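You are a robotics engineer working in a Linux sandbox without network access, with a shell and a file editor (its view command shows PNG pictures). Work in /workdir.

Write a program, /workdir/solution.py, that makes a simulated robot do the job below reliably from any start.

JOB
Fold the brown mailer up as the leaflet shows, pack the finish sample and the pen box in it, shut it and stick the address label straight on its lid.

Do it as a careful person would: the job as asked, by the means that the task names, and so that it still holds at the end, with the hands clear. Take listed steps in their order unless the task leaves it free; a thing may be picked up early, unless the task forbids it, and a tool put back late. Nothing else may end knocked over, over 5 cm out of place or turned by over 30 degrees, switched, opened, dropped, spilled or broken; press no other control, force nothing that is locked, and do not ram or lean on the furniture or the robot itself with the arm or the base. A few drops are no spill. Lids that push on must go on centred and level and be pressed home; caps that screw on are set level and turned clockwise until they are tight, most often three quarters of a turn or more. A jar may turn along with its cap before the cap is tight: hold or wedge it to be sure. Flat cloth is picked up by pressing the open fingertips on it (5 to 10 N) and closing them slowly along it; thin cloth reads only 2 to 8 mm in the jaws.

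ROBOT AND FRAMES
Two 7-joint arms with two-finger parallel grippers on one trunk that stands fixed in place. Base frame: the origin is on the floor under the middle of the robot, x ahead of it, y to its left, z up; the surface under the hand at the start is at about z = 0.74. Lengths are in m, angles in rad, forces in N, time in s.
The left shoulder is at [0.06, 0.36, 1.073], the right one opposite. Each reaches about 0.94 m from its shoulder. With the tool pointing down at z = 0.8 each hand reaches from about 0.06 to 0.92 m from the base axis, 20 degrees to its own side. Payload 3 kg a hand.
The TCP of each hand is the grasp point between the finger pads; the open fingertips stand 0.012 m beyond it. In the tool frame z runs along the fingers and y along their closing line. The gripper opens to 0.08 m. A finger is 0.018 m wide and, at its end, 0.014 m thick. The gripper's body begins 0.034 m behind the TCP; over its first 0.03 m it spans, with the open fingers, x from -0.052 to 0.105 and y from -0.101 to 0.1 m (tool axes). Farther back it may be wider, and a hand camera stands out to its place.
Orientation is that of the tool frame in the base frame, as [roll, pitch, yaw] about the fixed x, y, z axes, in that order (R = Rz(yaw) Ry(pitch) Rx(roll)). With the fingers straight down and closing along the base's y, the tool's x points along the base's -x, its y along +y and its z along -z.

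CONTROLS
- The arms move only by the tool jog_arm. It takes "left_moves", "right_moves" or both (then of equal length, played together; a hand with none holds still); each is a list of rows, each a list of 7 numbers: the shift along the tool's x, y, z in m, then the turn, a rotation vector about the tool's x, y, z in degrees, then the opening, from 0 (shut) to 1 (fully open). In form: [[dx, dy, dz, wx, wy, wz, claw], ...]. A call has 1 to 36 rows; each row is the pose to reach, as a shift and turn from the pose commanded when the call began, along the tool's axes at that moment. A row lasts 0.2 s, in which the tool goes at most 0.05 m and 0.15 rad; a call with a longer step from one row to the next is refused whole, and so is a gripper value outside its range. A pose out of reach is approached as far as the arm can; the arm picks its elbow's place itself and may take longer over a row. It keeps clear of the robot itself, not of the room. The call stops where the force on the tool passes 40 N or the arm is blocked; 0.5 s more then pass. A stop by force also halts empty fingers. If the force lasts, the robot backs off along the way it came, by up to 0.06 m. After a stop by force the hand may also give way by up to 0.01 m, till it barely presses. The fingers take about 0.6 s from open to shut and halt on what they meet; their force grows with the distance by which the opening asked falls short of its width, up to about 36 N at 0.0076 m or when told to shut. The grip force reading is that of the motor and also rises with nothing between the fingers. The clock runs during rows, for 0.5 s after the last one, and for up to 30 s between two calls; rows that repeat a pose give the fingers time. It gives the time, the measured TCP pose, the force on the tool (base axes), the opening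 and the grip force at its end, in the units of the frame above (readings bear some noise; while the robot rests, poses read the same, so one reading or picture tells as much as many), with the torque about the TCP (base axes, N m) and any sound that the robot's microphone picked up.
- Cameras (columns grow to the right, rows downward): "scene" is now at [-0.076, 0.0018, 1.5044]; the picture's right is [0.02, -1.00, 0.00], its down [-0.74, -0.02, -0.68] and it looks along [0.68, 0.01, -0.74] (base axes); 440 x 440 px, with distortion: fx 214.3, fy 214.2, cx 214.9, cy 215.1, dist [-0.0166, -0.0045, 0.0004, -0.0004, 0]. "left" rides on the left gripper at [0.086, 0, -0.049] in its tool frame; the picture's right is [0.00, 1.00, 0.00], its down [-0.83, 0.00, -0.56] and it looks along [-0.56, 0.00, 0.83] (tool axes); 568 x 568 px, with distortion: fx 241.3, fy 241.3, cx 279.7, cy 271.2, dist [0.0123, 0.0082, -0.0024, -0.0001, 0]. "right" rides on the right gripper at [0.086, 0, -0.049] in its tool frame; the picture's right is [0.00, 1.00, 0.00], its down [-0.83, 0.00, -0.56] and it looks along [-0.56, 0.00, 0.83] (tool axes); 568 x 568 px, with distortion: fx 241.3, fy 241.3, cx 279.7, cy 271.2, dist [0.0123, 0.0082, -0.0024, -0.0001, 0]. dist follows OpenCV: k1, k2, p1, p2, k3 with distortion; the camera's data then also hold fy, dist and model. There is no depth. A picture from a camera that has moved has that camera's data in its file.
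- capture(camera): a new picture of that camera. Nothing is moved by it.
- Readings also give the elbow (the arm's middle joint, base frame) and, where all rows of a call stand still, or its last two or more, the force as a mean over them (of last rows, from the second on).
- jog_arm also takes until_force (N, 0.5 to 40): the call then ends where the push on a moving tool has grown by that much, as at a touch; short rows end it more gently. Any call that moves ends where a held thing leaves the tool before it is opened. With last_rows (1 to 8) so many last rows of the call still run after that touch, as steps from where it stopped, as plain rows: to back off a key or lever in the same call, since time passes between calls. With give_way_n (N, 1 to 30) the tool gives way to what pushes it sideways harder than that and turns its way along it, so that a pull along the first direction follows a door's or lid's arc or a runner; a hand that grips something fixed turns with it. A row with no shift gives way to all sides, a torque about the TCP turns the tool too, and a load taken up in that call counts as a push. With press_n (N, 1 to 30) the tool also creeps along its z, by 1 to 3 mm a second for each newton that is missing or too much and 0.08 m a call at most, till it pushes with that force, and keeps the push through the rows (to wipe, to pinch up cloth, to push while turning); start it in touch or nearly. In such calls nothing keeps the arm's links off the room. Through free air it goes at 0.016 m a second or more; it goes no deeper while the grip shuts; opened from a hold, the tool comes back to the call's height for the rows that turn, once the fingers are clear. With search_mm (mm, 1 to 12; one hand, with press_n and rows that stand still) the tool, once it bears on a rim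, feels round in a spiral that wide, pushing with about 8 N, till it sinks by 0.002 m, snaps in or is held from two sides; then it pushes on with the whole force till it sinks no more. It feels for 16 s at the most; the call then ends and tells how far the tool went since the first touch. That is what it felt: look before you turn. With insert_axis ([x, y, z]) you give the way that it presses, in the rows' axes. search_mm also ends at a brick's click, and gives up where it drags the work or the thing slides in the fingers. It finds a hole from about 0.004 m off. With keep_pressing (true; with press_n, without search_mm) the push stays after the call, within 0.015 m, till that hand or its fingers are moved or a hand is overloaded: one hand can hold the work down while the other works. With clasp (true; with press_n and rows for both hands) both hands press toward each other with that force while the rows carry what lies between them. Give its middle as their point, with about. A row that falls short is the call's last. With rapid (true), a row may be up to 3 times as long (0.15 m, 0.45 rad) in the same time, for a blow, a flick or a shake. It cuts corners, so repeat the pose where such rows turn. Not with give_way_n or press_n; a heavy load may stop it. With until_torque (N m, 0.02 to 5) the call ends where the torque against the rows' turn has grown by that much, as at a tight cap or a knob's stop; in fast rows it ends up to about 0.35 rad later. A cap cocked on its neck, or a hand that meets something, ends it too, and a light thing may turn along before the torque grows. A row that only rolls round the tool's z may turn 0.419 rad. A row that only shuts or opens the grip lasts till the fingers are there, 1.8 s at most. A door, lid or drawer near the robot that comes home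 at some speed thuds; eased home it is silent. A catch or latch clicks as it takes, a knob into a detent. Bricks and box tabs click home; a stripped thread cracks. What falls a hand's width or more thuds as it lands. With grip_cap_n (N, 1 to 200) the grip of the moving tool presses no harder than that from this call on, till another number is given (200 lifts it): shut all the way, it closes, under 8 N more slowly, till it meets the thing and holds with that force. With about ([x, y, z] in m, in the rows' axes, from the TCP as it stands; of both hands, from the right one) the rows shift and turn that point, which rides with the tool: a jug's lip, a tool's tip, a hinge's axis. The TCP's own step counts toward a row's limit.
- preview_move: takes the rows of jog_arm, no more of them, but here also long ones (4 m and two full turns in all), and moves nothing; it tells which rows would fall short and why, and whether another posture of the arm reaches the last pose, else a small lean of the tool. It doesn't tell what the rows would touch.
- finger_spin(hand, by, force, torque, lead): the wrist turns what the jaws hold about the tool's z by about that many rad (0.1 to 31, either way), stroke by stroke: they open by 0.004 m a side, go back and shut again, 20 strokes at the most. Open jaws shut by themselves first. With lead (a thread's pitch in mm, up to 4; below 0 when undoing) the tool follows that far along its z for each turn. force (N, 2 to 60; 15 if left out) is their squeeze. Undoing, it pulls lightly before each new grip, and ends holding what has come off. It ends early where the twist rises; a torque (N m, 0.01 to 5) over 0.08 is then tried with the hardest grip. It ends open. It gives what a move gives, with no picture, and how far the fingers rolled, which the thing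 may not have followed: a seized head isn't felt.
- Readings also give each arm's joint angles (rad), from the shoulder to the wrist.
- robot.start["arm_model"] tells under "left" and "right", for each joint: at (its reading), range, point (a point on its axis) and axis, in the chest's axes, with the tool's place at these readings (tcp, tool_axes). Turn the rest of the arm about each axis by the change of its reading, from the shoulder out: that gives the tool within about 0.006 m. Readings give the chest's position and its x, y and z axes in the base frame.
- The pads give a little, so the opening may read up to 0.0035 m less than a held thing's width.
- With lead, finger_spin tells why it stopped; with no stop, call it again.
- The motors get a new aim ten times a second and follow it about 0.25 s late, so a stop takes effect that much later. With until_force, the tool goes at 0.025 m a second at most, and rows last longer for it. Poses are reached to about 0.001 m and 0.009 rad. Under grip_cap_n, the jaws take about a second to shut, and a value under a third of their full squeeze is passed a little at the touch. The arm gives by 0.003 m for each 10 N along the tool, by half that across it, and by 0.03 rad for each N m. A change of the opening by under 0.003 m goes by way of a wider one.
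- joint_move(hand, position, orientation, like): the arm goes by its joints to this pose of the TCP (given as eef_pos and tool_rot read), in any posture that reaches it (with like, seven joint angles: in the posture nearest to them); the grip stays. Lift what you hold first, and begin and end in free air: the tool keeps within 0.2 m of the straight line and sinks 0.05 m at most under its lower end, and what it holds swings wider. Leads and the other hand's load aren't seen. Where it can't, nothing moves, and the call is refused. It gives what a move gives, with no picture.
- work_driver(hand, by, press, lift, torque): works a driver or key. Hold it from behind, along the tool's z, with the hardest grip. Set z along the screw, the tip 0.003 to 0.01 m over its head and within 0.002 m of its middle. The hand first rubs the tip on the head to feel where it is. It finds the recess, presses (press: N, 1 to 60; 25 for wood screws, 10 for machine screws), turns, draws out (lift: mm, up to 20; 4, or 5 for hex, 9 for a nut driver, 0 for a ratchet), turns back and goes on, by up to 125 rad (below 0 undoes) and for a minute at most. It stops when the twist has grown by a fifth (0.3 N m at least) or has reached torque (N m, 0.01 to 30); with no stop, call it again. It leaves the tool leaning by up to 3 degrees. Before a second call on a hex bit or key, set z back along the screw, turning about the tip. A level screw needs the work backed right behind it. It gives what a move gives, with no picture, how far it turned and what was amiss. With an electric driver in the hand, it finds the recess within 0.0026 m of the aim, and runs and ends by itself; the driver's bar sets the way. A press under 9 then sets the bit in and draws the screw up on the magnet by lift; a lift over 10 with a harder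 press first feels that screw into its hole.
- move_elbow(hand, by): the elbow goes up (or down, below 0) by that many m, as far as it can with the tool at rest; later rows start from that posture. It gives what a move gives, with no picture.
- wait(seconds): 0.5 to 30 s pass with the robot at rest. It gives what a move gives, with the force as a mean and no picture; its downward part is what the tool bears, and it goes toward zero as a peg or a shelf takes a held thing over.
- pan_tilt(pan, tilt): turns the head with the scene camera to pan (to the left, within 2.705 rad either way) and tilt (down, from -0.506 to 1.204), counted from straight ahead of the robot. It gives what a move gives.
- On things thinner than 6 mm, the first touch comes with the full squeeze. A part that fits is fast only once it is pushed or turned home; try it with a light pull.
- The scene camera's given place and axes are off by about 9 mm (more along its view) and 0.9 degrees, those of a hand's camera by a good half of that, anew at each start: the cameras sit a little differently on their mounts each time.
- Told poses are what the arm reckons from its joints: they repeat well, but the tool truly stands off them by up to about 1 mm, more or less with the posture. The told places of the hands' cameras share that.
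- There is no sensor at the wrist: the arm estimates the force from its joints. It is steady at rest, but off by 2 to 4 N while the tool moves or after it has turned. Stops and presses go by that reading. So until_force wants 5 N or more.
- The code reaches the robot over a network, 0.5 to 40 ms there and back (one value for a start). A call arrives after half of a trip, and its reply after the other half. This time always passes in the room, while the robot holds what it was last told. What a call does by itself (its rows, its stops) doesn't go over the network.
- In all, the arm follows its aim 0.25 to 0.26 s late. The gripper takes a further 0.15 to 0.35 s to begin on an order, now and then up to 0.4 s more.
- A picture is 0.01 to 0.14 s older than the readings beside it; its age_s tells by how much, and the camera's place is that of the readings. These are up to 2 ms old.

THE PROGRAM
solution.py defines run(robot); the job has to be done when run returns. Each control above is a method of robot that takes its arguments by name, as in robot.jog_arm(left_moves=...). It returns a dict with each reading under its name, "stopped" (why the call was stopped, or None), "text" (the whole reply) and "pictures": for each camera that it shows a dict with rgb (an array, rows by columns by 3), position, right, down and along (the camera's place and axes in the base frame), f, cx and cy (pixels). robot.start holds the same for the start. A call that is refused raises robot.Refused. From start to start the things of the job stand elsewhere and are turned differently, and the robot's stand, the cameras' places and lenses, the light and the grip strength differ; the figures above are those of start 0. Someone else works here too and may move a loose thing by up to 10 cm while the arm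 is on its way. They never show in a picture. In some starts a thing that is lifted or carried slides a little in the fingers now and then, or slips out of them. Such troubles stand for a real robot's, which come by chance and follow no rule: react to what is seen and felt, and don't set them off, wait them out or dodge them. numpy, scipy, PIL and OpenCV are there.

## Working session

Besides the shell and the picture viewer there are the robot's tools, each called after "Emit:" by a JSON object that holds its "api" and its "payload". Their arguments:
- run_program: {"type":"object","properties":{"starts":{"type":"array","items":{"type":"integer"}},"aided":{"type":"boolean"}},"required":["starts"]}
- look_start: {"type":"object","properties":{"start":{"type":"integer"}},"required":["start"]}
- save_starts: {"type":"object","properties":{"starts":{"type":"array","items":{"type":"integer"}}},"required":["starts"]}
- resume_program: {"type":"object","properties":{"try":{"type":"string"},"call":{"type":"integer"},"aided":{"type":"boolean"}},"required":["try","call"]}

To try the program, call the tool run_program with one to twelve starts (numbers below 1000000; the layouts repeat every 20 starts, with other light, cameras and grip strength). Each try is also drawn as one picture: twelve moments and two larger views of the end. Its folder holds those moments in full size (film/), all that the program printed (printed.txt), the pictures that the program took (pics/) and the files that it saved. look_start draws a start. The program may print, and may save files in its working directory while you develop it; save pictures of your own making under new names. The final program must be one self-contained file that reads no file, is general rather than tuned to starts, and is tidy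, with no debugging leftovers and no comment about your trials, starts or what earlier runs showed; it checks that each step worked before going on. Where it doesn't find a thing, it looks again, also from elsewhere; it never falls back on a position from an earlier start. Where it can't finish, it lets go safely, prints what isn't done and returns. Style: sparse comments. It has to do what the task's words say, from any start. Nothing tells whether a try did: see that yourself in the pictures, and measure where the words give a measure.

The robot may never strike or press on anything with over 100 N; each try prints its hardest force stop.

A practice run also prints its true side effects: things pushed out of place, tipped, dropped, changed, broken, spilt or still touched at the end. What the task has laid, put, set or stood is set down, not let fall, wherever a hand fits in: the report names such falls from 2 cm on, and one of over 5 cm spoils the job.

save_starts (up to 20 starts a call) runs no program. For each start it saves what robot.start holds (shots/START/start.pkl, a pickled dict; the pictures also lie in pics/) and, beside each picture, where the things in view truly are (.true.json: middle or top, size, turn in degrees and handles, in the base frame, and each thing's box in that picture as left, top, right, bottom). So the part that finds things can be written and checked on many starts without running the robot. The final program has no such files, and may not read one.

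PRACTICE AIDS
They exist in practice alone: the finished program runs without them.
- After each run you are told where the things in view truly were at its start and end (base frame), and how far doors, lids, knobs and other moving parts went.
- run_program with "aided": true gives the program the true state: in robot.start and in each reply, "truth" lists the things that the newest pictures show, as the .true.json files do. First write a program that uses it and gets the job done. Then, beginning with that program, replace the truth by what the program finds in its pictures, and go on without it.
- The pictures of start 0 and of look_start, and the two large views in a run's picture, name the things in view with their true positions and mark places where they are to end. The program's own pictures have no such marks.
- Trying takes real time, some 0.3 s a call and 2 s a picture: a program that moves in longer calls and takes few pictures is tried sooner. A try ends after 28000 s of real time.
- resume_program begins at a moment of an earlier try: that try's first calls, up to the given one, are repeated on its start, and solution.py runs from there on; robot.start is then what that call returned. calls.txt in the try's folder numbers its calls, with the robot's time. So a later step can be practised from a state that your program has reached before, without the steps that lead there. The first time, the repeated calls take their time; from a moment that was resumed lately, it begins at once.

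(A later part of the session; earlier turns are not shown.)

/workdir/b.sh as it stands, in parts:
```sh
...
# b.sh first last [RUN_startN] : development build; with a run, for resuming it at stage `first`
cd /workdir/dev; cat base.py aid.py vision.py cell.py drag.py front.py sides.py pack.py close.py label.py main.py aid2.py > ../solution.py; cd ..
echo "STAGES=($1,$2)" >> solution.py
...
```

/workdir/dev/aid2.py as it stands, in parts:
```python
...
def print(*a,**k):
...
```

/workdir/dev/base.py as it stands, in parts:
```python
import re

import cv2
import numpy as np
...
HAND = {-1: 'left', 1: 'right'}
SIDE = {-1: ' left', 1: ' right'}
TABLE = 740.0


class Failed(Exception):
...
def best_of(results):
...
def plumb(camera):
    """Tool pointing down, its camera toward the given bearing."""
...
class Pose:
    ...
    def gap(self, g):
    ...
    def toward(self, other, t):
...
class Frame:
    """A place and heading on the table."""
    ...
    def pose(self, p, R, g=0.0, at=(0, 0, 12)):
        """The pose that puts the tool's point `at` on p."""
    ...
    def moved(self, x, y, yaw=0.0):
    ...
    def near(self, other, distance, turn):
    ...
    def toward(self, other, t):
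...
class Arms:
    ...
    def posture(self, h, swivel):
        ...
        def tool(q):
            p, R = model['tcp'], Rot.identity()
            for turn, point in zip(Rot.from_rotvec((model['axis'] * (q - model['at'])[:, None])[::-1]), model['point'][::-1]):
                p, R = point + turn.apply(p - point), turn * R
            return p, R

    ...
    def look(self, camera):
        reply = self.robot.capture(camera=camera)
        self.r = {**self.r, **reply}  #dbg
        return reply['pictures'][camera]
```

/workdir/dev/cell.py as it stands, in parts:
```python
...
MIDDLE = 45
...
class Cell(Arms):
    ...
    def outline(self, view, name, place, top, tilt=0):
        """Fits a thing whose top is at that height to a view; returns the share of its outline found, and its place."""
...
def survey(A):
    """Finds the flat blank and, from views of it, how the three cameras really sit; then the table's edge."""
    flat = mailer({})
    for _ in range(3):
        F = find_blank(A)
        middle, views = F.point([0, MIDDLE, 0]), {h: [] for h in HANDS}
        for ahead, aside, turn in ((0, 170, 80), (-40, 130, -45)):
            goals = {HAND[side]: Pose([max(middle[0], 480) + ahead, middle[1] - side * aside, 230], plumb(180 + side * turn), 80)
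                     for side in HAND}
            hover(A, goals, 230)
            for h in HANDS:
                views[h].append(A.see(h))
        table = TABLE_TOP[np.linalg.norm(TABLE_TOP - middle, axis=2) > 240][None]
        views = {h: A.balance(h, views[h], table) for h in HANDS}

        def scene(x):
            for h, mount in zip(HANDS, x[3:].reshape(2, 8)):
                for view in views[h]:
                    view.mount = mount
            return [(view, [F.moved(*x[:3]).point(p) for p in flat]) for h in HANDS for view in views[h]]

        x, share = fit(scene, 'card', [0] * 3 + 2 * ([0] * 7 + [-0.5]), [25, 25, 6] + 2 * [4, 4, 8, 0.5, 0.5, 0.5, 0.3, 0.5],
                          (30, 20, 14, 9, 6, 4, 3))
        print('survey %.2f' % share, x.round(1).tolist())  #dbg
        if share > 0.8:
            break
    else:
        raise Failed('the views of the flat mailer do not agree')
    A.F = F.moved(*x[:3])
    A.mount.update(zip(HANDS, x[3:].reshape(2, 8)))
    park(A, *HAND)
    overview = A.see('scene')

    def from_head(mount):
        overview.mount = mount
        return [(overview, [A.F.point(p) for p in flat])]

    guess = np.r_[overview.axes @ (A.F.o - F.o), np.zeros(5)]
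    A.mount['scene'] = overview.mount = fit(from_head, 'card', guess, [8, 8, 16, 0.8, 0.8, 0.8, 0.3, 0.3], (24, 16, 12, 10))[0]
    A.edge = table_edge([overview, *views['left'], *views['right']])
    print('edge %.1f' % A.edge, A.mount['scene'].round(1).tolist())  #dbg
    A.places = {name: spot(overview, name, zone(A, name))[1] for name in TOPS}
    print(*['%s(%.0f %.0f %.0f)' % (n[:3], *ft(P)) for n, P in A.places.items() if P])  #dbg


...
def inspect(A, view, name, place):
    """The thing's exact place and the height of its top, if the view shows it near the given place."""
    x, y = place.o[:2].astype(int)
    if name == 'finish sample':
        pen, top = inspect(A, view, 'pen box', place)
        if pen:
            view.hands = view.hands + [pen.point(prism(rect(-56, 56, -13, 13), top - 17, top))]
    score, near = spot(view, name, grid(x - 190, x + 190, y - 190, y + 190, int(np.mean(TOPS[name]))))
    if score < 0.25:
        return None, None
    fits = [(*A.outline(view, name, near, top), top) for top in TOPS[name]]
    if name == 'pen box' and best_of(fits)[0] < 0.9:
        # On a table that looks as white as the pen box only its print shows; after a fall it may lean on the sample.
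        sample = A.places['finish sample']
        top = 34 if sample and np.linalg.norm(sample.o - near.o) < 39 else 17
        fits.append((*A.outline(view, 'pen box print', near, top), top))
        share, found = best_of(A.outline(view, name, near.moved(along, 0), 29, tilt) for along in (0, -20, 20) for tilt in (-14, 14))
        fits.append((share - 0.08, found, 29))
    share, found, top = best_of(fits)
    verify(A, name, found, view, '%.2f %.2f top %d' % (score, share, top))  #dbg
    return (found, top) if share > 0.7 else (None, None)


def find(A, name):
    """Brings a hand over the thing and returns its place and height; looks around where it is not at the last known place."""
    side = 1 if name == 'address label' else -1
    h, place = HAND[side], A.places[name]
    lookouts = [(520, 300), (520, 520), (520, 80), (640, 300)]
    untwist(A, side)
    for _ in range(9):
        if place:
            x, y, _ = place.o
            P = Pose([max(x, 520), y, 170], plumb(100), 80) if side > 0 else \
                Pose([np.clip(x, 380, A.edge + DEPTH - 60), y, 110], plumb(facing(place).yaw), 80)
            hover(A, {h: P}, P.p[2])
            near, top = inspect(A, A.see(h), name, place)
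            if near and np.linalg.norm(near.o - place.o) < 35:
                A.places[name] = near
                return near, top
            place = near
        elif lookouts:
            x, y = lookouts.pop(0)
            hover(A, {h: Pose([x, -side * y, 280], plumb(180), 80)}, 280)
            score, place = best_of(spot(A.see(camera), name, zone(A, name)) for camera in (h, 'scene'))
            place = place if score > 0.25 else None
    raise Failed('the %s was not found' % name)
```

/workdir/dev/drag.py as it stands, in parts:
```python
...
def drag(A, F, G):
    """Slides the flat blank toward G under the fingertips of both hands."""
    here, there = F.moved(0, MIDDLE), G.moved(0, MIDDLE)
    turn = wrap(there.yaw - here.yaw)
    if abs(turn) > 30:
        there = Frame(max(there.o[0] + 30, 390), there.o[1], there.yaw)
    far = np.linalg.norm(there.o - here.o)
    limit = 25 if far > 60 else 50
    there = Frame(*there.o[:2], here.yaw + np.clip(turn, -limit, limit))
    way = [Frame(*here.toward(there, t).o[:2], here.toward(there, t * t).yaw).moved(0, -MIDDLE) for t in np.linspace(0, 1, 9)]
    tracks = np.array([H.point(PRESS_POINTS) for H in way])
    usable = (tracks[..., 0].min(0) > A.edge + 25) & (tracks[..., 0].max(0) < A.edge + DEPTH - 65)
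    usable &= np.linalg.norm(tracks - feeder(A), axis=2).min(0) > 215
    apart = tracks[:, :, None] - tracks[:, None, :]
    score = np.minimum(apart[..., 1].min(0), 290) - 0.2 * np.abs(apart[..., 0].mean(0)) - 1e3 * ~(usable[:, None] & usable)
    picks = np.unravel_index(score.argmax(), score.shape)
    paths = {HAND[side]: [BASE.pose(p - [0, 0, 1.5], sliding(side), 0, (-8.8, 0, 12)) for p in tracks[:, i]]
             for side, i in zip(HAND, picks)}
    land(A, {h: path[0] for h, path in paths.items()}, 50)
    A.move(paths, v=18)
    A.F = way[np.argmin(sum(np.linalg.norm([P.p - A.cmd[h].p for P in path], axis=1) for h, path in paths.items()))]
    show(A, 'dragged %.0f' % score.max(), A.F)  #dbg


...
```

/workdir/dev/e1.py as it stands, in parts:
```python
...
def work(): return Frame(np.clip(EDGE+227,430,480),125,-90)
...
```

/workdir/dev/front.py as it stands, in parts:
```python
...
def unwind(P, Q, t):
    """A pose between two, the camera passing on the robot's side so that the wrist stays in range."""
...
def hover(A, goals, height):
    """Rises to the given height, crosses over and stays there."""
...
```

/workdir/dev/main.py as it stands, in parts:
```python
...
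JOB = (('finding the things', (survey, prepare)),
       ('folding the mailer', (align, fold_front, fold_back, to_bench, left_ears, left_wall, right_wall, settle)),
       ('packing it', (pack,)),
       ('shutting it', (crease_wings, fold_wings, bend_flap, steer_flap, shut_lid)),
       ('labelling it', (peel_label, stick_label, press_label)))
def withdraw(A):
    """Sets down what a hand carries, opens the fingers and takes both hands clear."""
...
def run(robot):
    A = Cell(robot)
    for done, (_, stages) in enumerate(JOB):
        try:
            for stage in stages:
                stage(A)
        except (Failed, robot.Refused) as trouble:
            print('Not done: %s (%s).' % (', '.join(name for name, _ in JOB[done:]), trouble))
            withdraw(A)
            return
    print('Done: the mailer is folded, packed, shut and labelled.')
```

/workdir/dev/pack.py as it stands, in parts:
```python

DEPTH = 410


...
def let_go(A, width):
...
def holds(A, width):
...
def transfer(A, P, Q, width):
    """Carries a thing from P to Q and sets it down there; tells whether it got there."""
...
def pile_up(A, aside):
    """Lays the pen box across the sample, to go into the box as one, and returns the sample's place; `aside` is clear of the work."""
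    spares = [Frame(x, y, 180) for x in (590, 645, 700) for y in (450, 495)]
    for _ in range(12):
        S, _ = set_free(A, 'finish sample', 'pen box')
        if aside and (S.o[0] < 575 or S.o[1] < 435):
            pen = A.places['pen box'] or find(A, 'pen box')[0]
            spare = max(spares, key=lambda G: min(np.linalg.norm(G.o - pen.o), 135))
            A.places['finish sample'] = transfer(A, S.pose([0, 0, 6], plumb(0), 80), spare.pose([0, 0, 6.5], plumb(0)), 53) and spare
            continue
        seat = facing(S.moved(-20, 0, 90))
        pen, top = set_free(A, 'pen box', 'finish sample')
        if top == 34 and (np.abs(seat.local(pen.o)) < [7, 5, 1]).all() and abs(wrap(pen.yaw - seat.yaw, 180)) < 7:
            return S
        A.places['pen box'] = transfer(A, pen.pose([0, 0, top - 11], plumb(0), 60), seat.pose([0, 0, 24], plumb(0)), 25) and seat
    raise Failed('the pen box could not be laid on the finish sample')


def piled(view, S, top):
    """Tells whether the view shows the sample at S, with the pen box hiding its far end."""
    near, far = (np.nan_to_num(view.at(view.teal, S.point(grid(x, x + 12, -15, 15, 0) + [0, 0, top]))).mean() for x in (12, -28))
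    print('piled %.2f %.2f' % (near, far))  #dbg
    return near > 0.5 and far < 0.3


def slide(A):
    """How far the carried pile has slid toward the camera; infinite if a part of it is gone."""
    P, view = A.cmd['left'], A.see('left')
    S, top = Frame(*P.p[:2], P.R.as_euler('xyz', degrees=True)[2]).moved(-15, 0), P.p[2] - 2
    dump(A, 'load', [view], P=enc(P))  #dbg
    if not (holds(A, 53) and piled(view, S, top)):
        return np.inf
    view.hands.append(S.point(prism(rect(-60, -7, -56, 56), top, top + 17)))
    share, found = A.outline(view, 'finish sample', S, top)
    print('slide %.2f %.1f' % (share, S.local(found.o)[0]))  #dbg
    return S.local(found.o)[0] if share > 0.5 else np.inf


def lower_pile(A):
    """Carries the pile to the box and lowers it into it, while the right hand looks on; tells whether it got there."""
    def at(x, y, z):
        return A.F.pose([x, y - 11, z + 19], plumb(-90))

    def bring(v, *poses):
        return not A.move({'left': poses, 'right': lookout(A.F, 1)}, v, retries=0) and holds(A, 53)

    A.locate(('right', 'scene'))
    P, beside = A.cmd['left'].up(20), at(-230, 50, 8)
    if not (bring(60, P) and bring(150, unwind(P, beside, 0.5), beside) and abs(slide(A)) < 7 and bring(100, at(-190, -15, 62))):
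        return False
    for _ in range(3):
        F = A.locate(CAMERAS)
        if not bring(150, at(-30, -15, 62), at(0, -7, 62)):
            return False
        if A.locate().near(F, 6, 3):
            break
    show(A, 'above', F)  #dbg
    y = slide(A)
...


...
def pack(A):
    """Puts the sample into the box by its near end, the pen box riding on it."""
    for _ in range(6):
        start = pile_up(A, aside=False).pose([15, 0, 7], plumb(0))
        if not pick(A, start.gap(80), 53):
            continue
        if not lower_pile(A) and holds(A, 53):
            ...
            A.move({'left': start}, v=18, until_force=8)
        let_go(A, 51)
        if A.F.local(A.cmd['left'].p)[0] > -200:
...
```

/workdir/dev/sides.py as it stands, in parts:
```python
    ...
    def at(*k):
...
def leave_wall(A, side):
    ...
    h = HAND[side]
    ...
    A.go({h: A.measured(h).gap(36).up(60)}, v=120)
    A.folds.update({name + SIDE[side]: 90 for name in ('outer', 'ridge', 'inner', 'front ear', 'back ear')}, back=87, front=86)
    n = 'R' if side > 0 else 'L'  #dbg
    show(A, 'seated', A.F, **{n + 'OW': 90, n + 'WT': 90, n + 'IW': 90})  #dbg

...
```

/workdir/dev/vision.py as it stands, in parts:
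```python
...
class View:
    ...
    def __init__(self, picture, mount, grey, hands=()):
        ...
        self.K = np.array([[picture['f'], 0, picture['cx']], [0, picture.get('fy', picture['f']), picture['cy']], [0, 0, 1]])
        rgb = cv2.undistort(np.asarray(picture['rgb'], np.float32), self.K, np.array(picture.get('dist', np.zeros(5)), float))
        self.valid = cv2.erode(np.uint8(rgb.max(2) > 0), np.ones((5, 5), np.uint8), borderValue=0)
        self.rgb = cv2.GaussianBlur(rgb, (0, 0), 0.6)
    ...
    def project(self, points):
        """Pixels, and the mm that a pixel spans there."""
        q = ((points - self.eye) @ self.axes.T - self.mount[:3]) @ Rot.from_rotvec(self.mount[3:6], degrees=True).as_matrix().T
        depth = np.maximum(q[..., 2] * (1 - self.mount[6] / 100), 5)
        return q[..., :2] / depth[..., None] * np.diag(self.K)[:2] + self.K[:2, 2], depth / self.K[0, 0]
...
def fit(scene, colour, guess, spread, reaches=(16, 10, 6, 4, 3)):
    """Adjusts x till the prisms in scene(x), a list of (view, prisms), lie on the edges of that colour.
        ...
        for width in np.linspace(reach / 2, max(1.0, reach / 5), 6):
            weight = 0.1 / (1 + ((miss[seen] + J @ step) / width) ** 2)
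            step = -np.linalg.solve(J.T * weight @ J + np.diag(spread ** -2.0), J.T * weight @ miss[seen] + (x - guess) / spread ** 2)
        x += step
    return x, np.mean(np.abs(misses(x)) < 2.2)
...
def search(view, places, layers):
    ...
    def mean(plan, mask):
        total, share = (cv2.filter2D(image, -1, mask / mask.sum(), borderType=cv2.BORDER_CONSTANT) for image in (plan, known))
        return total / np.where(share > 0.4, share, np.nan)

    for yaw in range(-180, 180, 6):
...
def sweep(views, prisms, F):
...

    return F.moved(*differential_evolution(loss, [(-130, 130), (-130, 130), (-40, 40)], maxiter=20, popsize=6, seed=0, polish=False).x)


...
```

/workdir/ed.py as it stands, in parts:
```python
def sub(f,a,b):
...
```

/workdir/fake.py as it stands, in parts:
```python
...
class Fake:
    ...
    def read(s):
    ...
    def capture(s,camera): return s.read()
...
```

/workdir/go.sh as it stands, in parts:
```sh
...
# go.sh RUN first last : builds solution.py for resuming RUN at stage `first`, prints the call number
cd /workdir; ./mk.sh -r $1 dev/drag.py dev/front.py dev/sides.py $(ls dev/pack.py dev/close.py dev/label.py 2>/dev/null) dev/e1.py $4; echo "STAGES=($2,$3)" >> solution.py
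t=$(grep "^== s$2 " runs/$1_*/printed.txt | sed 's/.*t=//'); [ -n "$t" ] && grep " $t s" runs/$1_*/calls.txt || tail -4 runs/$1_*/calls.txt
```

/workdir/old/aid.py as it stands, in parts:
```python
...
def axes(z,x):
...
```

```bash
cd /workdir && cat > /tmp/e.py <<'EOF'
from ed import sub
sub('base.py', """            for turn, point in zip(Rot.from_rotvec((model['axis'] * (q - model['at'])[:, None])[::-1]), model['point'][::-1]):
""", """            turns = Rot.from_rotvec(model['axis'] * (q - model['at'])[:, None])
            for turn, point in zip(turns[::-1], model['point'][::-1]):
""")
sub('base.py', """        reply = self.robot.capture(camera=camera)
        self.r = {**self.r, **reply}  #dbg
        return reply['pictures'][camera]
""", """        reply = self.robot.capture(camera=camera); self.r = {**self.r, **reply}; return reply['pictures'][camera]  #dbg
        return self.robot.capture(camera=camera)['pictures'][camera]
""")
sub('vision.py', """        rgb = cv2.undistort(np.asarray(picture['rgb'], np.float32), self.K, np.array(picture.get('dist', np.zeros(5)), float))
""", """        distortion = np.array(picture.get('dist', np.zeros(5)), float)
        rgb = cv2.undistort(np.asarray(picture['rgb'], np.float32), self.K, distortion)
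""")
sub('vision.py', """        q = ((points - self.eye) @ self.axes.T - self.mount[:3]) @ Rot.from_rotvec(self.mount[3:6], degrees=True).as_matrix().T
""", """        turn = Rot.from_rotvec(self.mount[3:6], degrees=True).as_matrix()
        q = ((points - self.eye) @ self.axes.T - self.mount[:3]) @ turn.T
""")
sub('vision.py', """            weight = 0.1 / (1 + ((miss[seen] + J @ step) / width) ** 2)
            step = -np.linalg.solve(J.T * weight @ J + np.diag(spread ** -2.0), J.T * weight @ miss[seen] + (x - guess) / spread ** 2)
""", """            weighted = 0.1 * J.T / (1 + ((miss[seen] + J @ step) / width) ** 2)
            step = -np.linalg.solve(weighted @ J + np.diag(spread ** -2.0), weighted @ miss[seen] + (x - guess) / spread ** 2)
""")
sub('vision.py', """        total, share = (cv2.filter2D(image, -1, mask / mask.sum(), borderType=cv2.BORDER_CONSTANT) for image in (plan, known))
""", """        total, share = (cv2.filter2D(image, -1, mask / mask.sum(), borderType=cv2.BORDER_CONSTANT)
                        for image in (plan, known))
""")
sub('vision.py', """    return F.moved(*differential_evolution(loss, [(-130, 130), (-130, 130), (-40, 40)], maxiter=20, popsize=6, seed=0, polish=False).x)
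""", """    bounds = [(-130, 130), (-130, 130), (-40, 40)]
    return F.moved(*differential_evolution(loss, bounds, maxiter=20, popsize=6, seed=0, polish=False).x)
""")
sub('cell.py', """            goals = {HAND[side]: Pose([max(middle[0], 480) + ahead, middle[1] - side * aside, 230], plumb(180 + side * turn), 80)
                     for side in HAND}
            hover(A, goals, 230)
""", """            above = np.array([max(middle[0], 480) + ahead, middle[1], 230])
            hover(A, {HAND[side]: Pose(above - [0, side * aside, 0], plumb(180 + side * turn), 80) for side in HAND}, 230)
""")
sub('cell.py', """        x, share = fit(scene, 'card', [0] * 3 + 2 * ([0] * 7 + [-0.5]), [25, 25, 6] + 2 * [4, 4, 8, 0.5, 0.5, 0.5, 0.3, 0.5],
                          (30, 20, 14, 9, 6, 4, 3))
""", """        guess, spread = [0] * 3 + 2 * ([0] * 7 + [-0.5]), [25, 25, 6] + 2 * [4, 4, 8, 0.5, 0.5, 0.5, 0.3, 0.5]
        x, share = fit(scene, 'card', guess, spread, (30, 20, 14, 9, 6, 4, 3))
""")
sub('cell.py', """    guess = np.r_[overview.axes @ (A.F.o - F.o), np.zeros(5)]
    A.mount['scene'] = overview.mount = fit(from_head, 'card', guess, [8, 8, 16, 0.8, 0.8, 0.8, 0.3, 0.3], (24, 16, 12, 10))[0]
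""", """    guess, spread = np.r_[overview.axes @ (A.F.o - F.o), np.zeros(5)], [8, 8, 16, 0.8, 0.8, 0.8, 0.3, 0.3]
    A.mount['scene'] = overview.mount = fit(from_head, 'card', guess, spread, (24, 16, 12, 10))[0]
""")
sub('cell.py', """        share, found = best_of(A.outline(view, name, near.moved(along, 0), 29, tilt) for along in (0, -20, 20) for tilt in (-14, 14))
""", """        share, found = best_of(A.outline(view, name, near.moved(along, 0), 29, tilt)
                               for along in (0, -20, 20) for tilt in (-14, 14))
""")
sub('cell.py', "Brings a hand over the thing and returns its place and height; looks around where it is not at the last known place.",
    "Brings a hand over the thing, looking around for it if need be, and returns its place and height.")
sub('drag.py', """    way = [Frame(*here.toward(there, t).o[:2], here.toward(there, t * t).yaw).moved(0, -MIDDLE) for t in np.linspace(0, 1, 9)]
""", """    way = [Frame(*here.toward(there, t).o[:2], here.toward(there, t * t).yaw).moved(0, -MIDDLE)
           for t in np.linspace(0, 1, 9)]
""")
sub('sides.py', """'back ear')}, back=87, front=86)
""", """'back ear')})
    A.folds.update(back=87, front=86)
""")
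sub('pack.py', "Lays the pen box across the sample, to go into the box as one, and returns the sample's place; `aside` is clear of the work.",
    "Lays the pen box across the sample, clear of the folding if `aside`, and returns the sample's place.")
sub('pack.py', """            A.places['finish sample'] = transfer(A, S.pose([0, 0, 6], plumb(0), 80), spare.pose([0, 0, 6.5], plumb(0)), 53) and spare
""", """            arrived = transfer(A, S.pose([0, 0, 6], plumb(0), 80), spare.pose([0, 0, 6.5], plumb(0)), SAMPLE_WIDTH)
            A.places['finish sample'] = spare if arrived else None
""")
sub('pack.py', """        A.places['pen box'] = transfer(A, pen.pose([0, 0, top - 11], plumb(0), 60), seat.pose([0, 0, 24], plumb(0)), 25) and seat
""", """        arrived = transfer(A, pen.pose([0, 0, top - 11], plumb(0), 60), seat.pose([0, 0, 24], plumb(0)), PEN_WIDTH)
        A.places['pen box'] = seat if arrived else None
""")
sub('pack.py', """ + [0, 0, top]))).mean() for x in (12, -28))
""", """ + [0, 0, top]))).mean()
                 for x in (12, -28))
""")
sub('pack.py', """    if not (bring(60, P) and bring(150, unwind(P, beside, 0.5), beside) and abs(slide(A)) < 7 and bring(100, at(-190, -15, 62))):
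""", """    if not (bring(60, P) and bring(150, unwind(P, beside, 0.5), beside) and abs(slide(A)) < 7
            and bring(100, at(-190, -15, 62))):
""")
s=open('dev/pack.py').read().replace('holds(A, 53)','holds(A, SAMPLE_WIDTH)').replace('gap(80), 53)','gap(80), SAMPLE_WIDTH)').replace('let_go(A, 51)','let_go(A, SAMPLE_WIDTH - 2)').replace('DEPTH = 410\n','SAMPLE_WIDTH, PEN_WIDTH = 53, 25\n')
open('dev/pack.py','w').write(s)
sub('base.py', "TABLE = 740.0\n", "TABLE = 740.0\nDEPTH = 410  # free table between its near edge and the leaflet\n")
sub('main.py', """        except (Failed, robot.Refused) as trouble:
            print('Not done: %s (%s).' % (', '.join(name for name, _ in JOB[done:]), trouble))
            withdraw(A)
""", """        except Exception as trouble:
            print('Not done: %s (%s).' % (', '.join(name for name, _ in JOB[done:]), trouble))
            with suppress(robot.Refused):
                withdraw(A)
""")
sub('base.py', "import re\n", "import re\nfrom contextlib import suppress\n")
EOF
PYTHONPATH=. python /tmp/e.py && python final.py 2>&1 | tail -1 && python unused.py && ./b.sh 0 99 && python -c "
from scipy.spatial.transform import Rotation as R
import numpy as np
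print([t.as_rotvec() for t in R.from_rotvec(np.eye(3)*.1)[::-1]])" && python t15.py | head -3; cp -r dev old/dev_113
```

```text
 1555  8730 65987 solution.py
twice []
unused ['run'] ['run'] {'dark'}
102 comments ["            print('Not done: %s (%s).' % (', '.join(name for name, _ in JOB[done:]), trouble))", "    print('Done: the mailer is folded, packed, shut and labelled.')"]
[array([0. , 0. , 0.1]), array([0. , 0.1, 0. ]), array([0.1, 0. , 0. ])]
2001 0.73(4 3 2.8) 0.98(4 3 2.6) T(4 4 2.3)
2016 0.71(-1 4 2.2) 0.99(-1 4 2.3) T(-0 3 2.6)
315 0.72(8 3 2.8) 0.98(8 3 2.7) T(7 4 3.2)
```

Emit:
{"api": "run_program", "payload": {"starts": [5004,5020,5041,5062,5083,5105,5126,5147,5168,5189,5210,5231]}}

```text
start 5004: the program ran to its end; ended at 566 s after 358 calls; force stops 0; side effects: none; picture: runs/113_start5004/film.png
truly, at the start (base frame, m): brown mailer middle [0.389, 0.091, 0.741], turned -73.0 degrees; finish sample middle [0.409, 0.392, 0.748], turned -152.0 degrees; brown mailer inside top [0.393, 0.092, 0.743], turned -73.0 degrees; pen box middle [0.626, 0.315, 0.748], turned 13.0 degrees; address label middle [0.594, -0.272, 0.815], turned -68.0 degrees; brown mailer right inner wall middle [0.44, -0.08, 0.741], turned to -0.0 degrees (shut 90.0, open 0.0); brown mailer right wall top middle [0.431, -0.049, 0.741], turned to -0.0 degrees (shut 90.0, open 0.0); brown mailer right outer wall middle [0.421, -0.017, 0.741], turned to -0.0 degrees (shut 90.0, open 0.0); brown mailer right back ear middle [0.495, 0.015, 0.741], turned to 0.0 degrees (shut 90.0, open 0.0); brown mailer right front ear middle [0.342, -0.03, 0.741], turned to -0.0 degrees (shut 90.0, open 0.0); brown mailer right lid wing middle [0.57, 0.047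, 0.741], turned to 0.0 degrees (shut 90.0, open 0.0); brown mailer back wall middle [0.467, 0.114, 0.741], turned to -0.0 degrees (shut 90.0, open 0.0); label feeder middle [0.634, -0.256, 0.777], turned -68.0 degrees; brown mailer lid middle [0.543, 0.137, 0.741], turned to -0.0 degrees (shut 90.0, open 0.0); brown mailer front wall middle [0.312, 0.068, 0.741], turned to 0.0 degrees (shut 90.0, open 0.0); brown mailer left inner wall middle [0.339, 0.261, 0.741], turned to -0.0 degrees (shut 90.0, open 0.0)
truly, at the end (base frame, m): brown mailer middle [0.483, 0.11, 0.741], turned -89.0 degrees; address label middle [0.486, 0.091, 0.8], turned -88.0 degrees; label feeder middle [0.635, -0.256, 0.777], turned -68.0 degrees; brown mailer left wall top middle [0.481, 0.19, 0.801], turned to 89.6 degrees (shut 90.0, open 0.0); brown mailer left outer wall middle [0.481, 0.194, 0.771], turned to 89.5 degrees (shut 90.0, open 0.0); brown mailer left inner wall middle [0.481, 0.187, 0.772], turned to 89.7 degrees (shut 90.0, open 0.0); brown mailer left lid wing middle [0.483, 0.177, 0.777], turned to 103.2 degrees (shut 90.0, open 0.0); brown mailer left front ear middle [0.449, 0.189, 0.772], turned to 89.6 degrees (shut 90.0, open 0.0); brown mailer lid middle [0.484, 0.11, 0.798], turned to 92.1 degrees (shut 90.0, open 0.0); brown mailer back wall middle [0.534, 0.111, 0.771], turned to 90.6 degrees (shut 90.0, open 0.0); brown mailer tuck flap middle [0.434, 0.109, 0.77], turned to 87.3 degrees (shut 90.0, open 0.0); brown mailer front wall middle [0.428, 0.109, 0.77], turned to 83.7 degrees (shut 90.0, open 0.0); brown mailer right wall top middle [0.485, 0.03, 0.801], turned to 89.5 degrees (shut 90.0, open 0.0); brown mailer right lid wing middle [0.486, 0.04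, 0.777], turned to 94.5 degrees (shut 90.0, open 0.0); brown mailer right inner wall middle [0.485, 0.034, 0.772], turned to 89.8 degrees (shut 90.0, open 0.0); brown mailer right outer wall middle [0.485, 0.027, 0.771], turned to 89.5 degrees (shut 90.0, open 0.0)
truly, parts that move: brown mailer right inner wall turns from 90 (shut) to 0 (open) degrees: -0 at the start, -0 to 109.9 on the way, 89.8 at the end; brown mailer right wall top turns from 90 (shut) to 0 (open) degrees: -0 at the start, -0.1 to 90.1 on the way, 89.5 at the end; brown mailer right outer wall turns from 90 (shut) to 0 (open) degrees: -0 at the start, -2.2 to 90.7 on the way, 89.5 at the end; brown mailer right back ear turns from 90 (shut) to 0 (open) degrees: 0 at the start, -7.4 to 172 on the way, 89.6 at the end; brown mailer right front ear turns from 90 (shut) to 0 (open) degrees: -0 at the start, -0.2 to 172 on the way, 89.6 at the end; brown mailer right lid wing turns from 90 (shut) to 0 (open) degrees: 0 at the start, 0 to 172 on the way, 94.5 at the end; brown mailer back wall turns from 90 (shut) to 0 (open) degrees: -0 at the start, -3.5 to 95.6 on the way, 90.6 at the end; brown mailer lid turns from 90 (shut) to 0 (open) degrees: -0 at the start, -2.2 to 92.1 on the way, 92.1 at the end

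start 5020: the program ran to its end; ended at 664 s after 404 calls; force stops 0; side effects: none; picture: runs/113_start5020/film.png
truly, at the start (base frame, m): brown mailer middle [0.529, 0.032, 0.741], turned -169.0 degrees; finish sample middle [0.5, 0.256, 0.748], turned -172.0 degrees; brown mailer inside top [0.53, 0.028, 0.743], turned -169.0 degrees; pen box middle [0.533, 0.404, 0.748], turned 164.0 degrees; address label middle [0.673, -0.309, 0.815], turned -107.0 degrees; brown mailer right lid wing middle [0.47, -0.144, 0.741], turned to 0.0 degrees (shut 90.0, open 0.0); brown mailer tuck flap middle [0.576, -0.199, 0.741], turned to -0.0 degrees (shut 90.0, open 0.0); brown mailer lid middle [0.561, -0.125, 0.741], turned to -0.0 degrees (shut 90.0, open 0.0); brown mailer left front ear middle [0.614, 0.13, 0.741], turned to -0.0 degrees (shut 90.0, open 0.0); brown mailer right back ear middle [0.445, -0.066, 0.741], turned to 0.0 degrees (shut 90.0, open 0.0); brown mailer front wall middle [0.513, 0.111, 0.741], turned to 0.0 degrees (shut 90.0, open 0.0); brown mailer back wall middle [0.546, -0.047, 0.741], turned to -0.0 degrees (shut 90.0, open 0.0); brown mailer left lid wing middle [0.653, -0.107, 0.741], turned to 0.0 degrees (shut 90.0, open 0.0); brown mailer right outer wall middle [0.419, 0.01, 0.741], turned to -0.0 degrees (shut 90.0, open 0.0); brown mailer right front ear middle [0.413, 0.09, 0.741], turned to -0.0 degrees (shut 90.0, open 0.0); brown mailer left back ear middle [0.646, -0.026, 0.741], turned to 0.0 degrees (shut 90.0, open 0.0)
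truly, at the end (base frame, m): brown mailer middle [0.484, 0.105, 0.741], turned -89.0 degrees; address label middle [0.484, 0.087, 0.8], turned -91.0 degrees; label feeder middle [0.715, -0.322, 0.777], turned -107.0 degrees; brown mailer left wall top middle [0.482, 0.185, 0.801], turned to 88.2 degrees (shut 90.0, open 0.0); brown mailer left outer wall middle [0.482, 0.189, 0.771], turned to 89.5 degrees (shut 90.0, open 0.0); brown mailer left inner wall middle [0.482, 0.181, 0.772], turned to 91.1 degrees (shut 90.0, open 0.0); brown mailer left lid wing middle [0.485, 0.172, 0.777], turned to 103.2 degrees (shut 90.0, open 0.0); brown mailer left front ear middle [0.45, 0.185, 0.772], turned to 89.4 degrees (shut 90.0, open 0.0); brown mailer lid middle [0.485, 0.105, 0.798], turned to 92.8 degrees (shut 90.0, open 0.0); brown mailer back wall middle [0.535, 0.106, 0.771], turned to 89.9 degrees (shut 90.0, open 0.0); brown mailer tuck flap middle [0.435, 0.104, 0.77], turned to 86.5 degrees (shut 90.0, open 0.0); brown mailer front wall middle [0.429, 0.104, 0.77], turned to 83.5 degrees (shut 90.0, open 0.0); brown mailer right wall top middle [0.485, 0.025, 0.801], turned to 89.8 degrees (shut 90.0, open 0.0); brown mailer right lid wing middle [0.487, 0.035, 0.777], turned to 95.2 degrees (shut 90.0, open 0.0); brown mailer right inner wall middle [0.485, 0.029, 0.772], turned to 89.5 degrees (shut 90.0, open 0.0); brown mailer right outer wall middle [0.485, 0.021, 0.771], turned to 89.5 degrees (shut 90.0, open 0.0)
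truly, parts that move: brown mailer right lid wing turns from 90 (shut) to 0 (open) degrees: 0 at the start, -0.3 to 172 on the way, 95.2 at the end; brown mailer tuck flap turns from 90 (shut) to 0 (open) degrees: -0 at the start, -30.3 to 115.7 on the way, 86.5 at the end; brown mailer lid turns from 90 (shut) to 0 (open) degrees: -0 at the start, -3.1 to 92.8 on the way, 92.8 at the end; brown mailer left front ear turns from 90 (shut) to 0 (open) degrees: -0 at the start, -0 to 172 on the way, 89.4 at the end; brown mailer right back ear turns from 90 (shut) to 0 (open) degrees: 0 at the start, -7.9 to 172 on the way, 90 at the end; brown mailer front wall turns from 90 (shut) to 0 (open) degrees: 0 at the start, 0 to 121 on the way, 83.5 at the end; brown mailer back wall turns from 90 (shut) to 0 (open) degrees: -0 at the start, -4.5 to 96.2 on the way, 89.9 at the end; brown mailer left lid wing turns from 90 (shut) to 0 (open) degrees: 0 at the start, -0.1 to 172 on the way, 103.2 at the end

start 5041: the program ran to its end; ended at 583 s after 366 calls; force stops 0; side effects: none; picture: runs/113_start5041/film.png
truly, at the start (base frame, m): brown mailer middle [0.505, -0.067, 0.741], turned -94.0 degrees; finish sample middle [0.55, 0.23, 0.748], turned -93.0 degrees; brown mailer inside top [0.509, -0.067, 0.743], turned -94.0 degrees; pen box middle [0.737, 0.15, 0.748], turned 17.0 degrees; address label middle [0.598, -0.364, 0.815], turned -58.0 degrees; brown mailer right inner wall middle [0.493, -0.244, 0.741], turned to -0.0 degrees (shut 90.0, open 0.0); brown mailer right wall top middle [0.495, -0.213, 0.741], turned to -0.0 degrees (shut 90.0, open 0.0); brown mailer right outer wall middle [0.497, -0.18, 0.741], turned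 to -0.0 degrees (shut 90.0, open 0.0); brown mailer right front ear middle [0.419, -0.164, 0.741], turned to -0.0 degrees (shut 90.0, open 0.0); label feeder middle [0.635, -0.341, 0.777], turned -58.0 degrees; brown mailer right back ear middle [0.578, -0.175, 0.741], turned to 0.0 degrees (shut 90.0, open 0.0); brown mailer left inner wall middle [0.518, 0.11, 0.741], turned to -0.0 degrees (shut 90.0, open 0.0); brown mailer front wall middle [0.425, -0.061, 0.741], turned to 0.0 degrees (shut 90.0, open 0.0); brown mailer left wall top middle [0.516, 0.078, 0.741], turned to -0.0 degrees (shut 90.0, open 0.0); brown mailer left back ear middle [0.592, 0.03, 0.741], turned to 0.0 degrees (shut 90.0, open 0.0); brown mailer right lid wing middle [0.659, -0.172, 0.741], turned to 0.0 degrees (shut 90.0, open 0.0)
truly, at the end (base frame, m): brown mailer middle [0.487, 0.112, 0.741], turned -86.0 degrees; address label middle [0.49, 0.093, 0.8], turned -88.0 degrees; label feeder middle [0.635, -0.341, 0.777], turned -58.0 degrees; brown mailer left wall top middle [0.481, 0.192, 0.801], turned to 89.5 degrees (shut 90.0, open 0.0); brown mailer left outer wall middle [0.481, 0.196, 0.771], turned to 89.5 degrees (shut 90.0, open 0.0); brown mailer left lid wing middle [0.485, 0.179, 0.777], turned to 103.2 degrees (shut 90.0, open 0.0); brown mailer left inner wall middle [0.482, 0.189, 0.772], turned to 89.8 degrees (shut 90.0, open 0.0); brown mailer left front ear middle [0.449, 0.19, 0.772], turned to 89.4 degrees (shut 90.0, open 0.0); brown mailer lid middle [0.488, 0.112, 0.798], turned to 92.7 degrees (shut 90.0, open 0.0); brown mailer back wall middle [0.538, 0.116, 0.771], turned to 89.9 degrees (shut 90.0, open 0.0); brown mailer tuck flap middle [0.439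, 0.109, 0.77], turned to 86.5 degrees (shut 90.0, open 0.0); brown mailer front wall middle [0.432, 0.109, 0.77], turned to 83.6 degrees (shut 90.0, open 0.0); brown mailer right wall top middle [0.492, 0.032, 0.801], turned to 90.0 degrees (shut 90.0, open 0.0); brown mailer right lid wing middle [0.494, 0.042, 0.777], turned to 94.0 degrees (shut 90.0, open 0.0); brown mailer right inner wall middle [0.492, 0.036, 0.772], turned to 89.3 degrees (shut 90.0, open 0.0); brown mailer right outer wall middle [0.492, 0.029, 0.771], turned to 89.5 degrees (shut 90.0, open 0.0)
truly, parts that move: brown mailer right inner wall turns from 90 (shut) to 0 (open) degrees: -0 at the start, -0 to 112.6 on the way, 89.3 at the end; brown mailer right wall top turns from 90 (shut) to 0 (open) degrees: -0 at the start, -0.3 to 98.2 on the way, 90 at the end; brown mailer right outer wall turns from 90 (shut) to 0 (open) degrees: -0 at the start, -1.8 to 90.7 on the way, 89.5 at the end; brown mailer right front ear turns from 90 (shut) to 0 (open) degrees: -0 at the start, -0 to 172 on the way, 89.8 at the end; brown mailer right back ear turns from 90 (shut) to 0 (open) degrees: 0 at the start, -8.1 to 172 on the way, 89.4 at the end; brown mailer left inner wall turns from 90 (shut) to 0 (open) degrees: -0 at the start, -0 to 123.2 on the way, 89.8 at the end; brown mailer front wall turns from 90 (shut) to 0 (open) degrees: 0 at the start, 0 to 121.8 on the way, 83.6 at the end; brown mailer left wall top turns from 90 (shut) to 0 (open) degrees: -0 at the start, -0.2 to 90.5 on the way, 89.5 at the end

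start 5062: the program ran to its end; ended at 601 s after 370 calls; force stops 1, the hardest at 40 N; side effects: none; picture: runs/113_start5062/film.png
truly, at the start (base frame, m): brown mailer middle [0.436, -0.181, 0.741], turned -116.0 degrees; finish sample middle [0.485, 0.192, 0.748], turned -87.0 degrees; brown mailer inside top [0.44, -0.183, 0.743], turned -116.0 degrees; pen box middle [0.6, 0.127, 0.748], turned -115.0 degrees; address label middle [0.422, -0.505, 0.815], turned -90.0 degrees; label feeder middle [0.465, -0.505, 0.777], turned -90.0 degrees; brown mailer right lid wing middle [0.54, -0.336, 0.741], turned to 0.0 degrees (shut 90.0, open 0.0); brown mailer right back ear middle [0.463, -0.308, 0.741], turned to 0.0 degrees (shut 90.0, open 0.0); brown mailer lid middle [0.581, -0.252, 0.741], turned to -0.0 degrees (shut 90.0, open 0.0); brown mailer tuck flap middle [0.648, -0.285, 0.741], turned to -0.0 degrees (shut 90.0, open 0.0); brown mailer back wall middle [0.509, -0.217, 0.741], turned to -0.0 degrees (shut 90.0, open 0.0); brown mailer right wall top middle [0.372, -0.312, 0.741], turned to -0.0 degrees (shut 90.0, open 0.0); brown mailer right inner wall middle [0.358, -0.341, 0.741], turned to -0.0 degrees (shut 90.0, open 0.0); brown mailer right outer wall middle [0.387, -0.282, 0.741], turned to -0.0 degrees (shut 90.0, open 0.0); brown mailer left inner wall middle [0.515, -0.021, 0.741], turned to -0.0 degrees (shut 90.0, open 0.0); brown mailer left wall top middle [0.501, -0.05, 0.741], turned to -0.0 degrees (shut 90.0, open 0.0)
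truly, at the end (base frame, m): brown mailer middle [0.466, 0.102, 0.741], turned -91.0 degrees; address label middle [0.468, 0.084, 0.8], turned -91.0 degrees; brown mailer left wall top middle [0.468, 0.182, 0.801], turned to 89.9 degrees (shut 90.0, open 0.0); label feeder middle [0.465, -0.505, 0.777], turned -90.0 degrees; brown mailer left outer wall middle [0.468, 0.186, 0.771], turned to 89.5 degrees (shut 90.0, open 0.0); brown mailer left inner wall middle [0.468, 0.179, 0.772], turned to 89.4 degrees (shut 90.0, open 0.0); brown mailer left lid wing middle [0.469, 0.169, 0.777], turned to 103.1 degrees (shut 90.0, open 0.0); brown mailer left front ear middle [0.436, 0.183, 0.772], turned to 89.5 degrees (shut 90.0, open 0.0); brown mailer lid middle [0.467, 0.102, 0.798], turned to 92.1 degrees (shut 90.0, open 0.0); brown mailer back wall middle [0.518, 0.101, 0.771], turned to 90.5 degrees (shut 90.0, open 0.0); leaflet middle [0.84, -0.12, 0.873], turned -86.0 degrees; brown mailer tuck flap middle [0.418, 0.103, 0.77], turned to 87.2 degrees (shut 90.0, open 0.0); brown mailer front wall middle [0.412, 0.103, 0.77], turned to 83.6 degrees (shut 90.0, open 0.0); brown mailer right wall top middle [0.465, 0.022, 0.801], turned to 90.0 degrees (shut 90.0, open 0.0); painted swatch middle [0.915, 0.37, 0.749], turned -109.0 degrees; brown mailer right lid wing middle [0.467, 0.032, 0.777], turned to 94.1 degrees (shut 90.0, open 0.0)
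truly, parts that move: brown mailer right lid wing turns from 90 (shut) to 0 (open) degrees: 0 at the start, -1 to 172 on the way, 94.1 at the end; brown mailer right back ear turns from 90 (shut) to 0 (open) degrees: 0 at the start, -7.7 to 172 on the way, 89.9 at the end; brown mailer lid turns from 90 (shut) to 0 (open) degrees: -0 at the start, -2.1 to 92.1 on the way, 92.1 at the end; brown mailer tuck flap turns from 90 (shut) to 0 (open) degrees: -0 at the start, -30.1 to 115.7 on the way, 87.2 at the end; brown mailer back wall turns from 90 (shut) to 0 (open) degrees: -0 at the start, -3.8 to 96.4 on the way, 90.5 at the end; brown mailer right wall top turns from 90 (shut) to 0 (open) degrees: -0 at the start, -0.3 to 98.4 on the way, 90 at the end; brown mailer right inner wall turns from 90 (shut) to 0 (open) degrees: -0 at the start, -0 to 109.1 on the way, 89.3 at the end; brown mailer right outer wall turns from 90 (shut) to 0 (open) degrees: -0 at the start, -2.5 to 90.7 on the way, 89.5 at the end

start 5083: the program ran to its end; ended at 679 s after 411 calls; force stops 1, the hardest at 40 N; side effects: none; picture: runs/113_start5083/film.png
truly, at the start (base frame, m): brown mailer middle [0.578, 0.047, 0.741], turned 73.0 degrees; finish sample middle [0.655, 0.292, 0.748], turned -96.0 degrees; brown mailer inside top [0.574, 0.048, 0.743], turned 73.0 degrees; pen box middle [0.418, 0.286, 0.748], turned -141.0 degrees; address label middle [0.437, -0.309, 0.815], turned -84.0 degrees; label feeder middle [0.48, -0.305, 0.777], turned -84.0 degrees; brown mailer left inner wall middle [0.526, -0.123, 0.741], turned to -0.0 degrees (shut 90.0, open 0.0); brown mailer left wall top middle [0.536, -0.092, 0.741], turned to -0.0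 degrees (shut 90.0, open 0.0); brown mailer left outer wall middle [0.545, -0.061, 0.741], turned to -0.0 degrees (shut 90.0, open 0.0); brown mailer left front ear middle [0.624, -0.074, 0.741], turned to -0.0 degrees (shut 90.0, open 0.0); brown mailer left back ear middle [0.472, -0.028, 0.741], turned to 0.0 degrees (shut 90.0, open 0.0); brown mailer right inner wall middle [0.63, 0.217, 0.741], turned to -0.0 degrees (shut 90.0, open 0.0); brown mailer left lid wing middle [0.397, 0.004, 0.741], turned to 0.0 degrees (shut 90.0, open 0.0); brown mailer right wall top middle [0.62, 0.187, 0.741], turned to -0.0 degrees (shut 90.0, open 0.0); brown mailer front wall middle [0.655, 0.024, 0.741], turned to 0.0 degrees (shut 90.0, open 0.0); brown mailer right outer wall middle [0.611, 0.155, 0.741], turned to -0.0 degrees (shut 90.0, open 0.0)
truly, at the end (base frame, m): brown mailer middle [0.488, 0.101, 0.741], turned -88.0 degrees; address label middle [0.493, 0.082, 0.8], turned -89.0 degrees; label feeder middle [0.48, -0.305, 0.777], turned -84.0 degrees; brown mailer left wall top middle [0.485, 0.182, 0.801], turned to 89.8 degrees (shut 90.0, open 0.0); brown mailer left outer wall middle [0.485, 0.185, 0.771], turned to 89.5 degrees (shut 90.0, open 0.0); brown mailer left inner wall middle [0.485, 0.178, 0.772], turned to 89.5 degrees (shut 90.0, open 0.0); brown mailer left lid wing middle [0.488, 0.169, 0.777], turned to 103.2 degrees (shut 90.0, open 0.0); brown mailer left front ear middle [0.453, 0.18, 0.772], turned to 89.4 degrees (shut 90.0, open 0.0); brown mailer lid middle [0.49, 0.102, 0.798], turned to 92.7 degrees (shut 90.0, open 0.0); brown mailer back wall middle [0.54, 0.103, 0.771], turned to 89.9 degrees (shut 90.0, open 0.0); brown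 mailer tuck flap middle [0.44, 0.1, 0.77], turned to 86.5 degrees (shut 90.0, open 0.0); brown mailer front wall middle [0.434, 0.099, 0.77], turned to 83.6 degrees (shut 90.0, open 0.0); brown mailer right wall top middle [0.491, 0.021, 0.801], turned to 90.0 degrees (shut 90.0, open 0.0); brown mailer right lid wing middle [0.493, 0.031, 0.777], turned to 94.2 degrees (shut 90.0, open 0.0); brown mailer right inner wall middle [0.491, 0.025, 0.772], turned to 89.3 degrees (shut 90.0, open 0.0); brown mailer right outer wall middle [0.491, 0.018, 0.771], turned to 89.5 degrees (shut 90.0, open 0.0)
truly, parts that move: brown mailer left inner wall turns from 90 (shut) to 0 (open) degrees: -0 at the start, -0 to 121.5 on the way, 89.5 at the end; brown mailer left wall top turns from 90 (shut) to 0 (open) degrees: -0 at the start, -0.3 to 90.5 on the way, 89.8 at the end; brown mailer left outer wall turns from 90 (shut) to 0 (open) degrees: -0 at the start, -0.3 to 90.5 on the way, 89.5 at the end; brown mailer left front ear turns from 90 (shut) to 0 (open) degrees: -0 at the start, -0.1 to 172 on the way, 89.4 at the end; brown mailer left back ear turns from 90 (shut) to 0 (open) degrees: 0 at the start, -1.1 to 172 on the way, 89.5 at the end; brown mailer right inner wall turns from 90 (shut) to 0 (open) degrees: -0 at the start, -0 to 109.1 on the way, 89.3 at the end; brown mailer left lid wing turns from 90 (shut) to 0 (open) degrees: 0 at the start, 0 to 172 on the way, 103.2 at the end; brown mailer right wall top turns from 90 (shut) to 0 (open) degrees: -0 at the start, -0.3 to 98.1 on the way, 90 at the end

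start 5105: the program ran to its end; ended at 636 s after 397 calls; force stops 0; side effects: none; picture: runs/113_start5105/film.png
truly, at the start (base frame, m): brown mailer middle [0.467, 0.004, 0.741], turned -131.0 degrees; finish sample middle [0.711, 0.247, 0.748], turned -138.0 degrees; brown mailer inside top [0.47, 0.002, 0.743], turned -131.0 degrees; pen box middle [0.493, 0.294, 0.748], turned 133.0 degrees; address label middle [0.371, -0.357, 0.815], turned -89.0 degrees; brown mailer right lid wing middle [0.527, -0.172, 0.741], turned to 0.0 degrees (shut 90.0, open 0.0); brown mailer lid middle [0.588, -0.101, 0.741], turned to -0.0 degrees (shut 90.0, open 0.0); brown mailer tuck flap middle [0.645, -0.151, 0.741], turned to -0.0 degrees (shut 90.0, open 0.0); brown mailer right back ear middle [0.46, -0.125, 0.741], turned to 0.0 degrees (shut 90.0, open 0.0); brown mailer back wall middle [0.529, -0.049, 0.741], turned to -0.0 degrees (shut 90.0, open 0.0); brown mailer left lid wing middle [0.65, -0.03, 0.741], turned to 0.0 degrees (shut 90.0, open 0.0); leaflet middle [0.8, -0.098, 0.873], turned -91.0 degrees; brown mailer right outer wall middle [0.393, -0.081, 0.741], turned to -0.0 degrees (shut 90.0, open 0.0); brown mailer left back ear middle [0.595, 0.03, 0.741], turned to 0.0 degrees (shut 90.0, open 0.0); brown mailer right wall top middle [0.372, -0.106, 0.741], turned to -0.0 degrees (shut 90.0, open 0.0); brown mailer right inner wall middle [0.351, -0.13, 0.741], turned to -0.0 degrees (shut 90.0, open 0.0)
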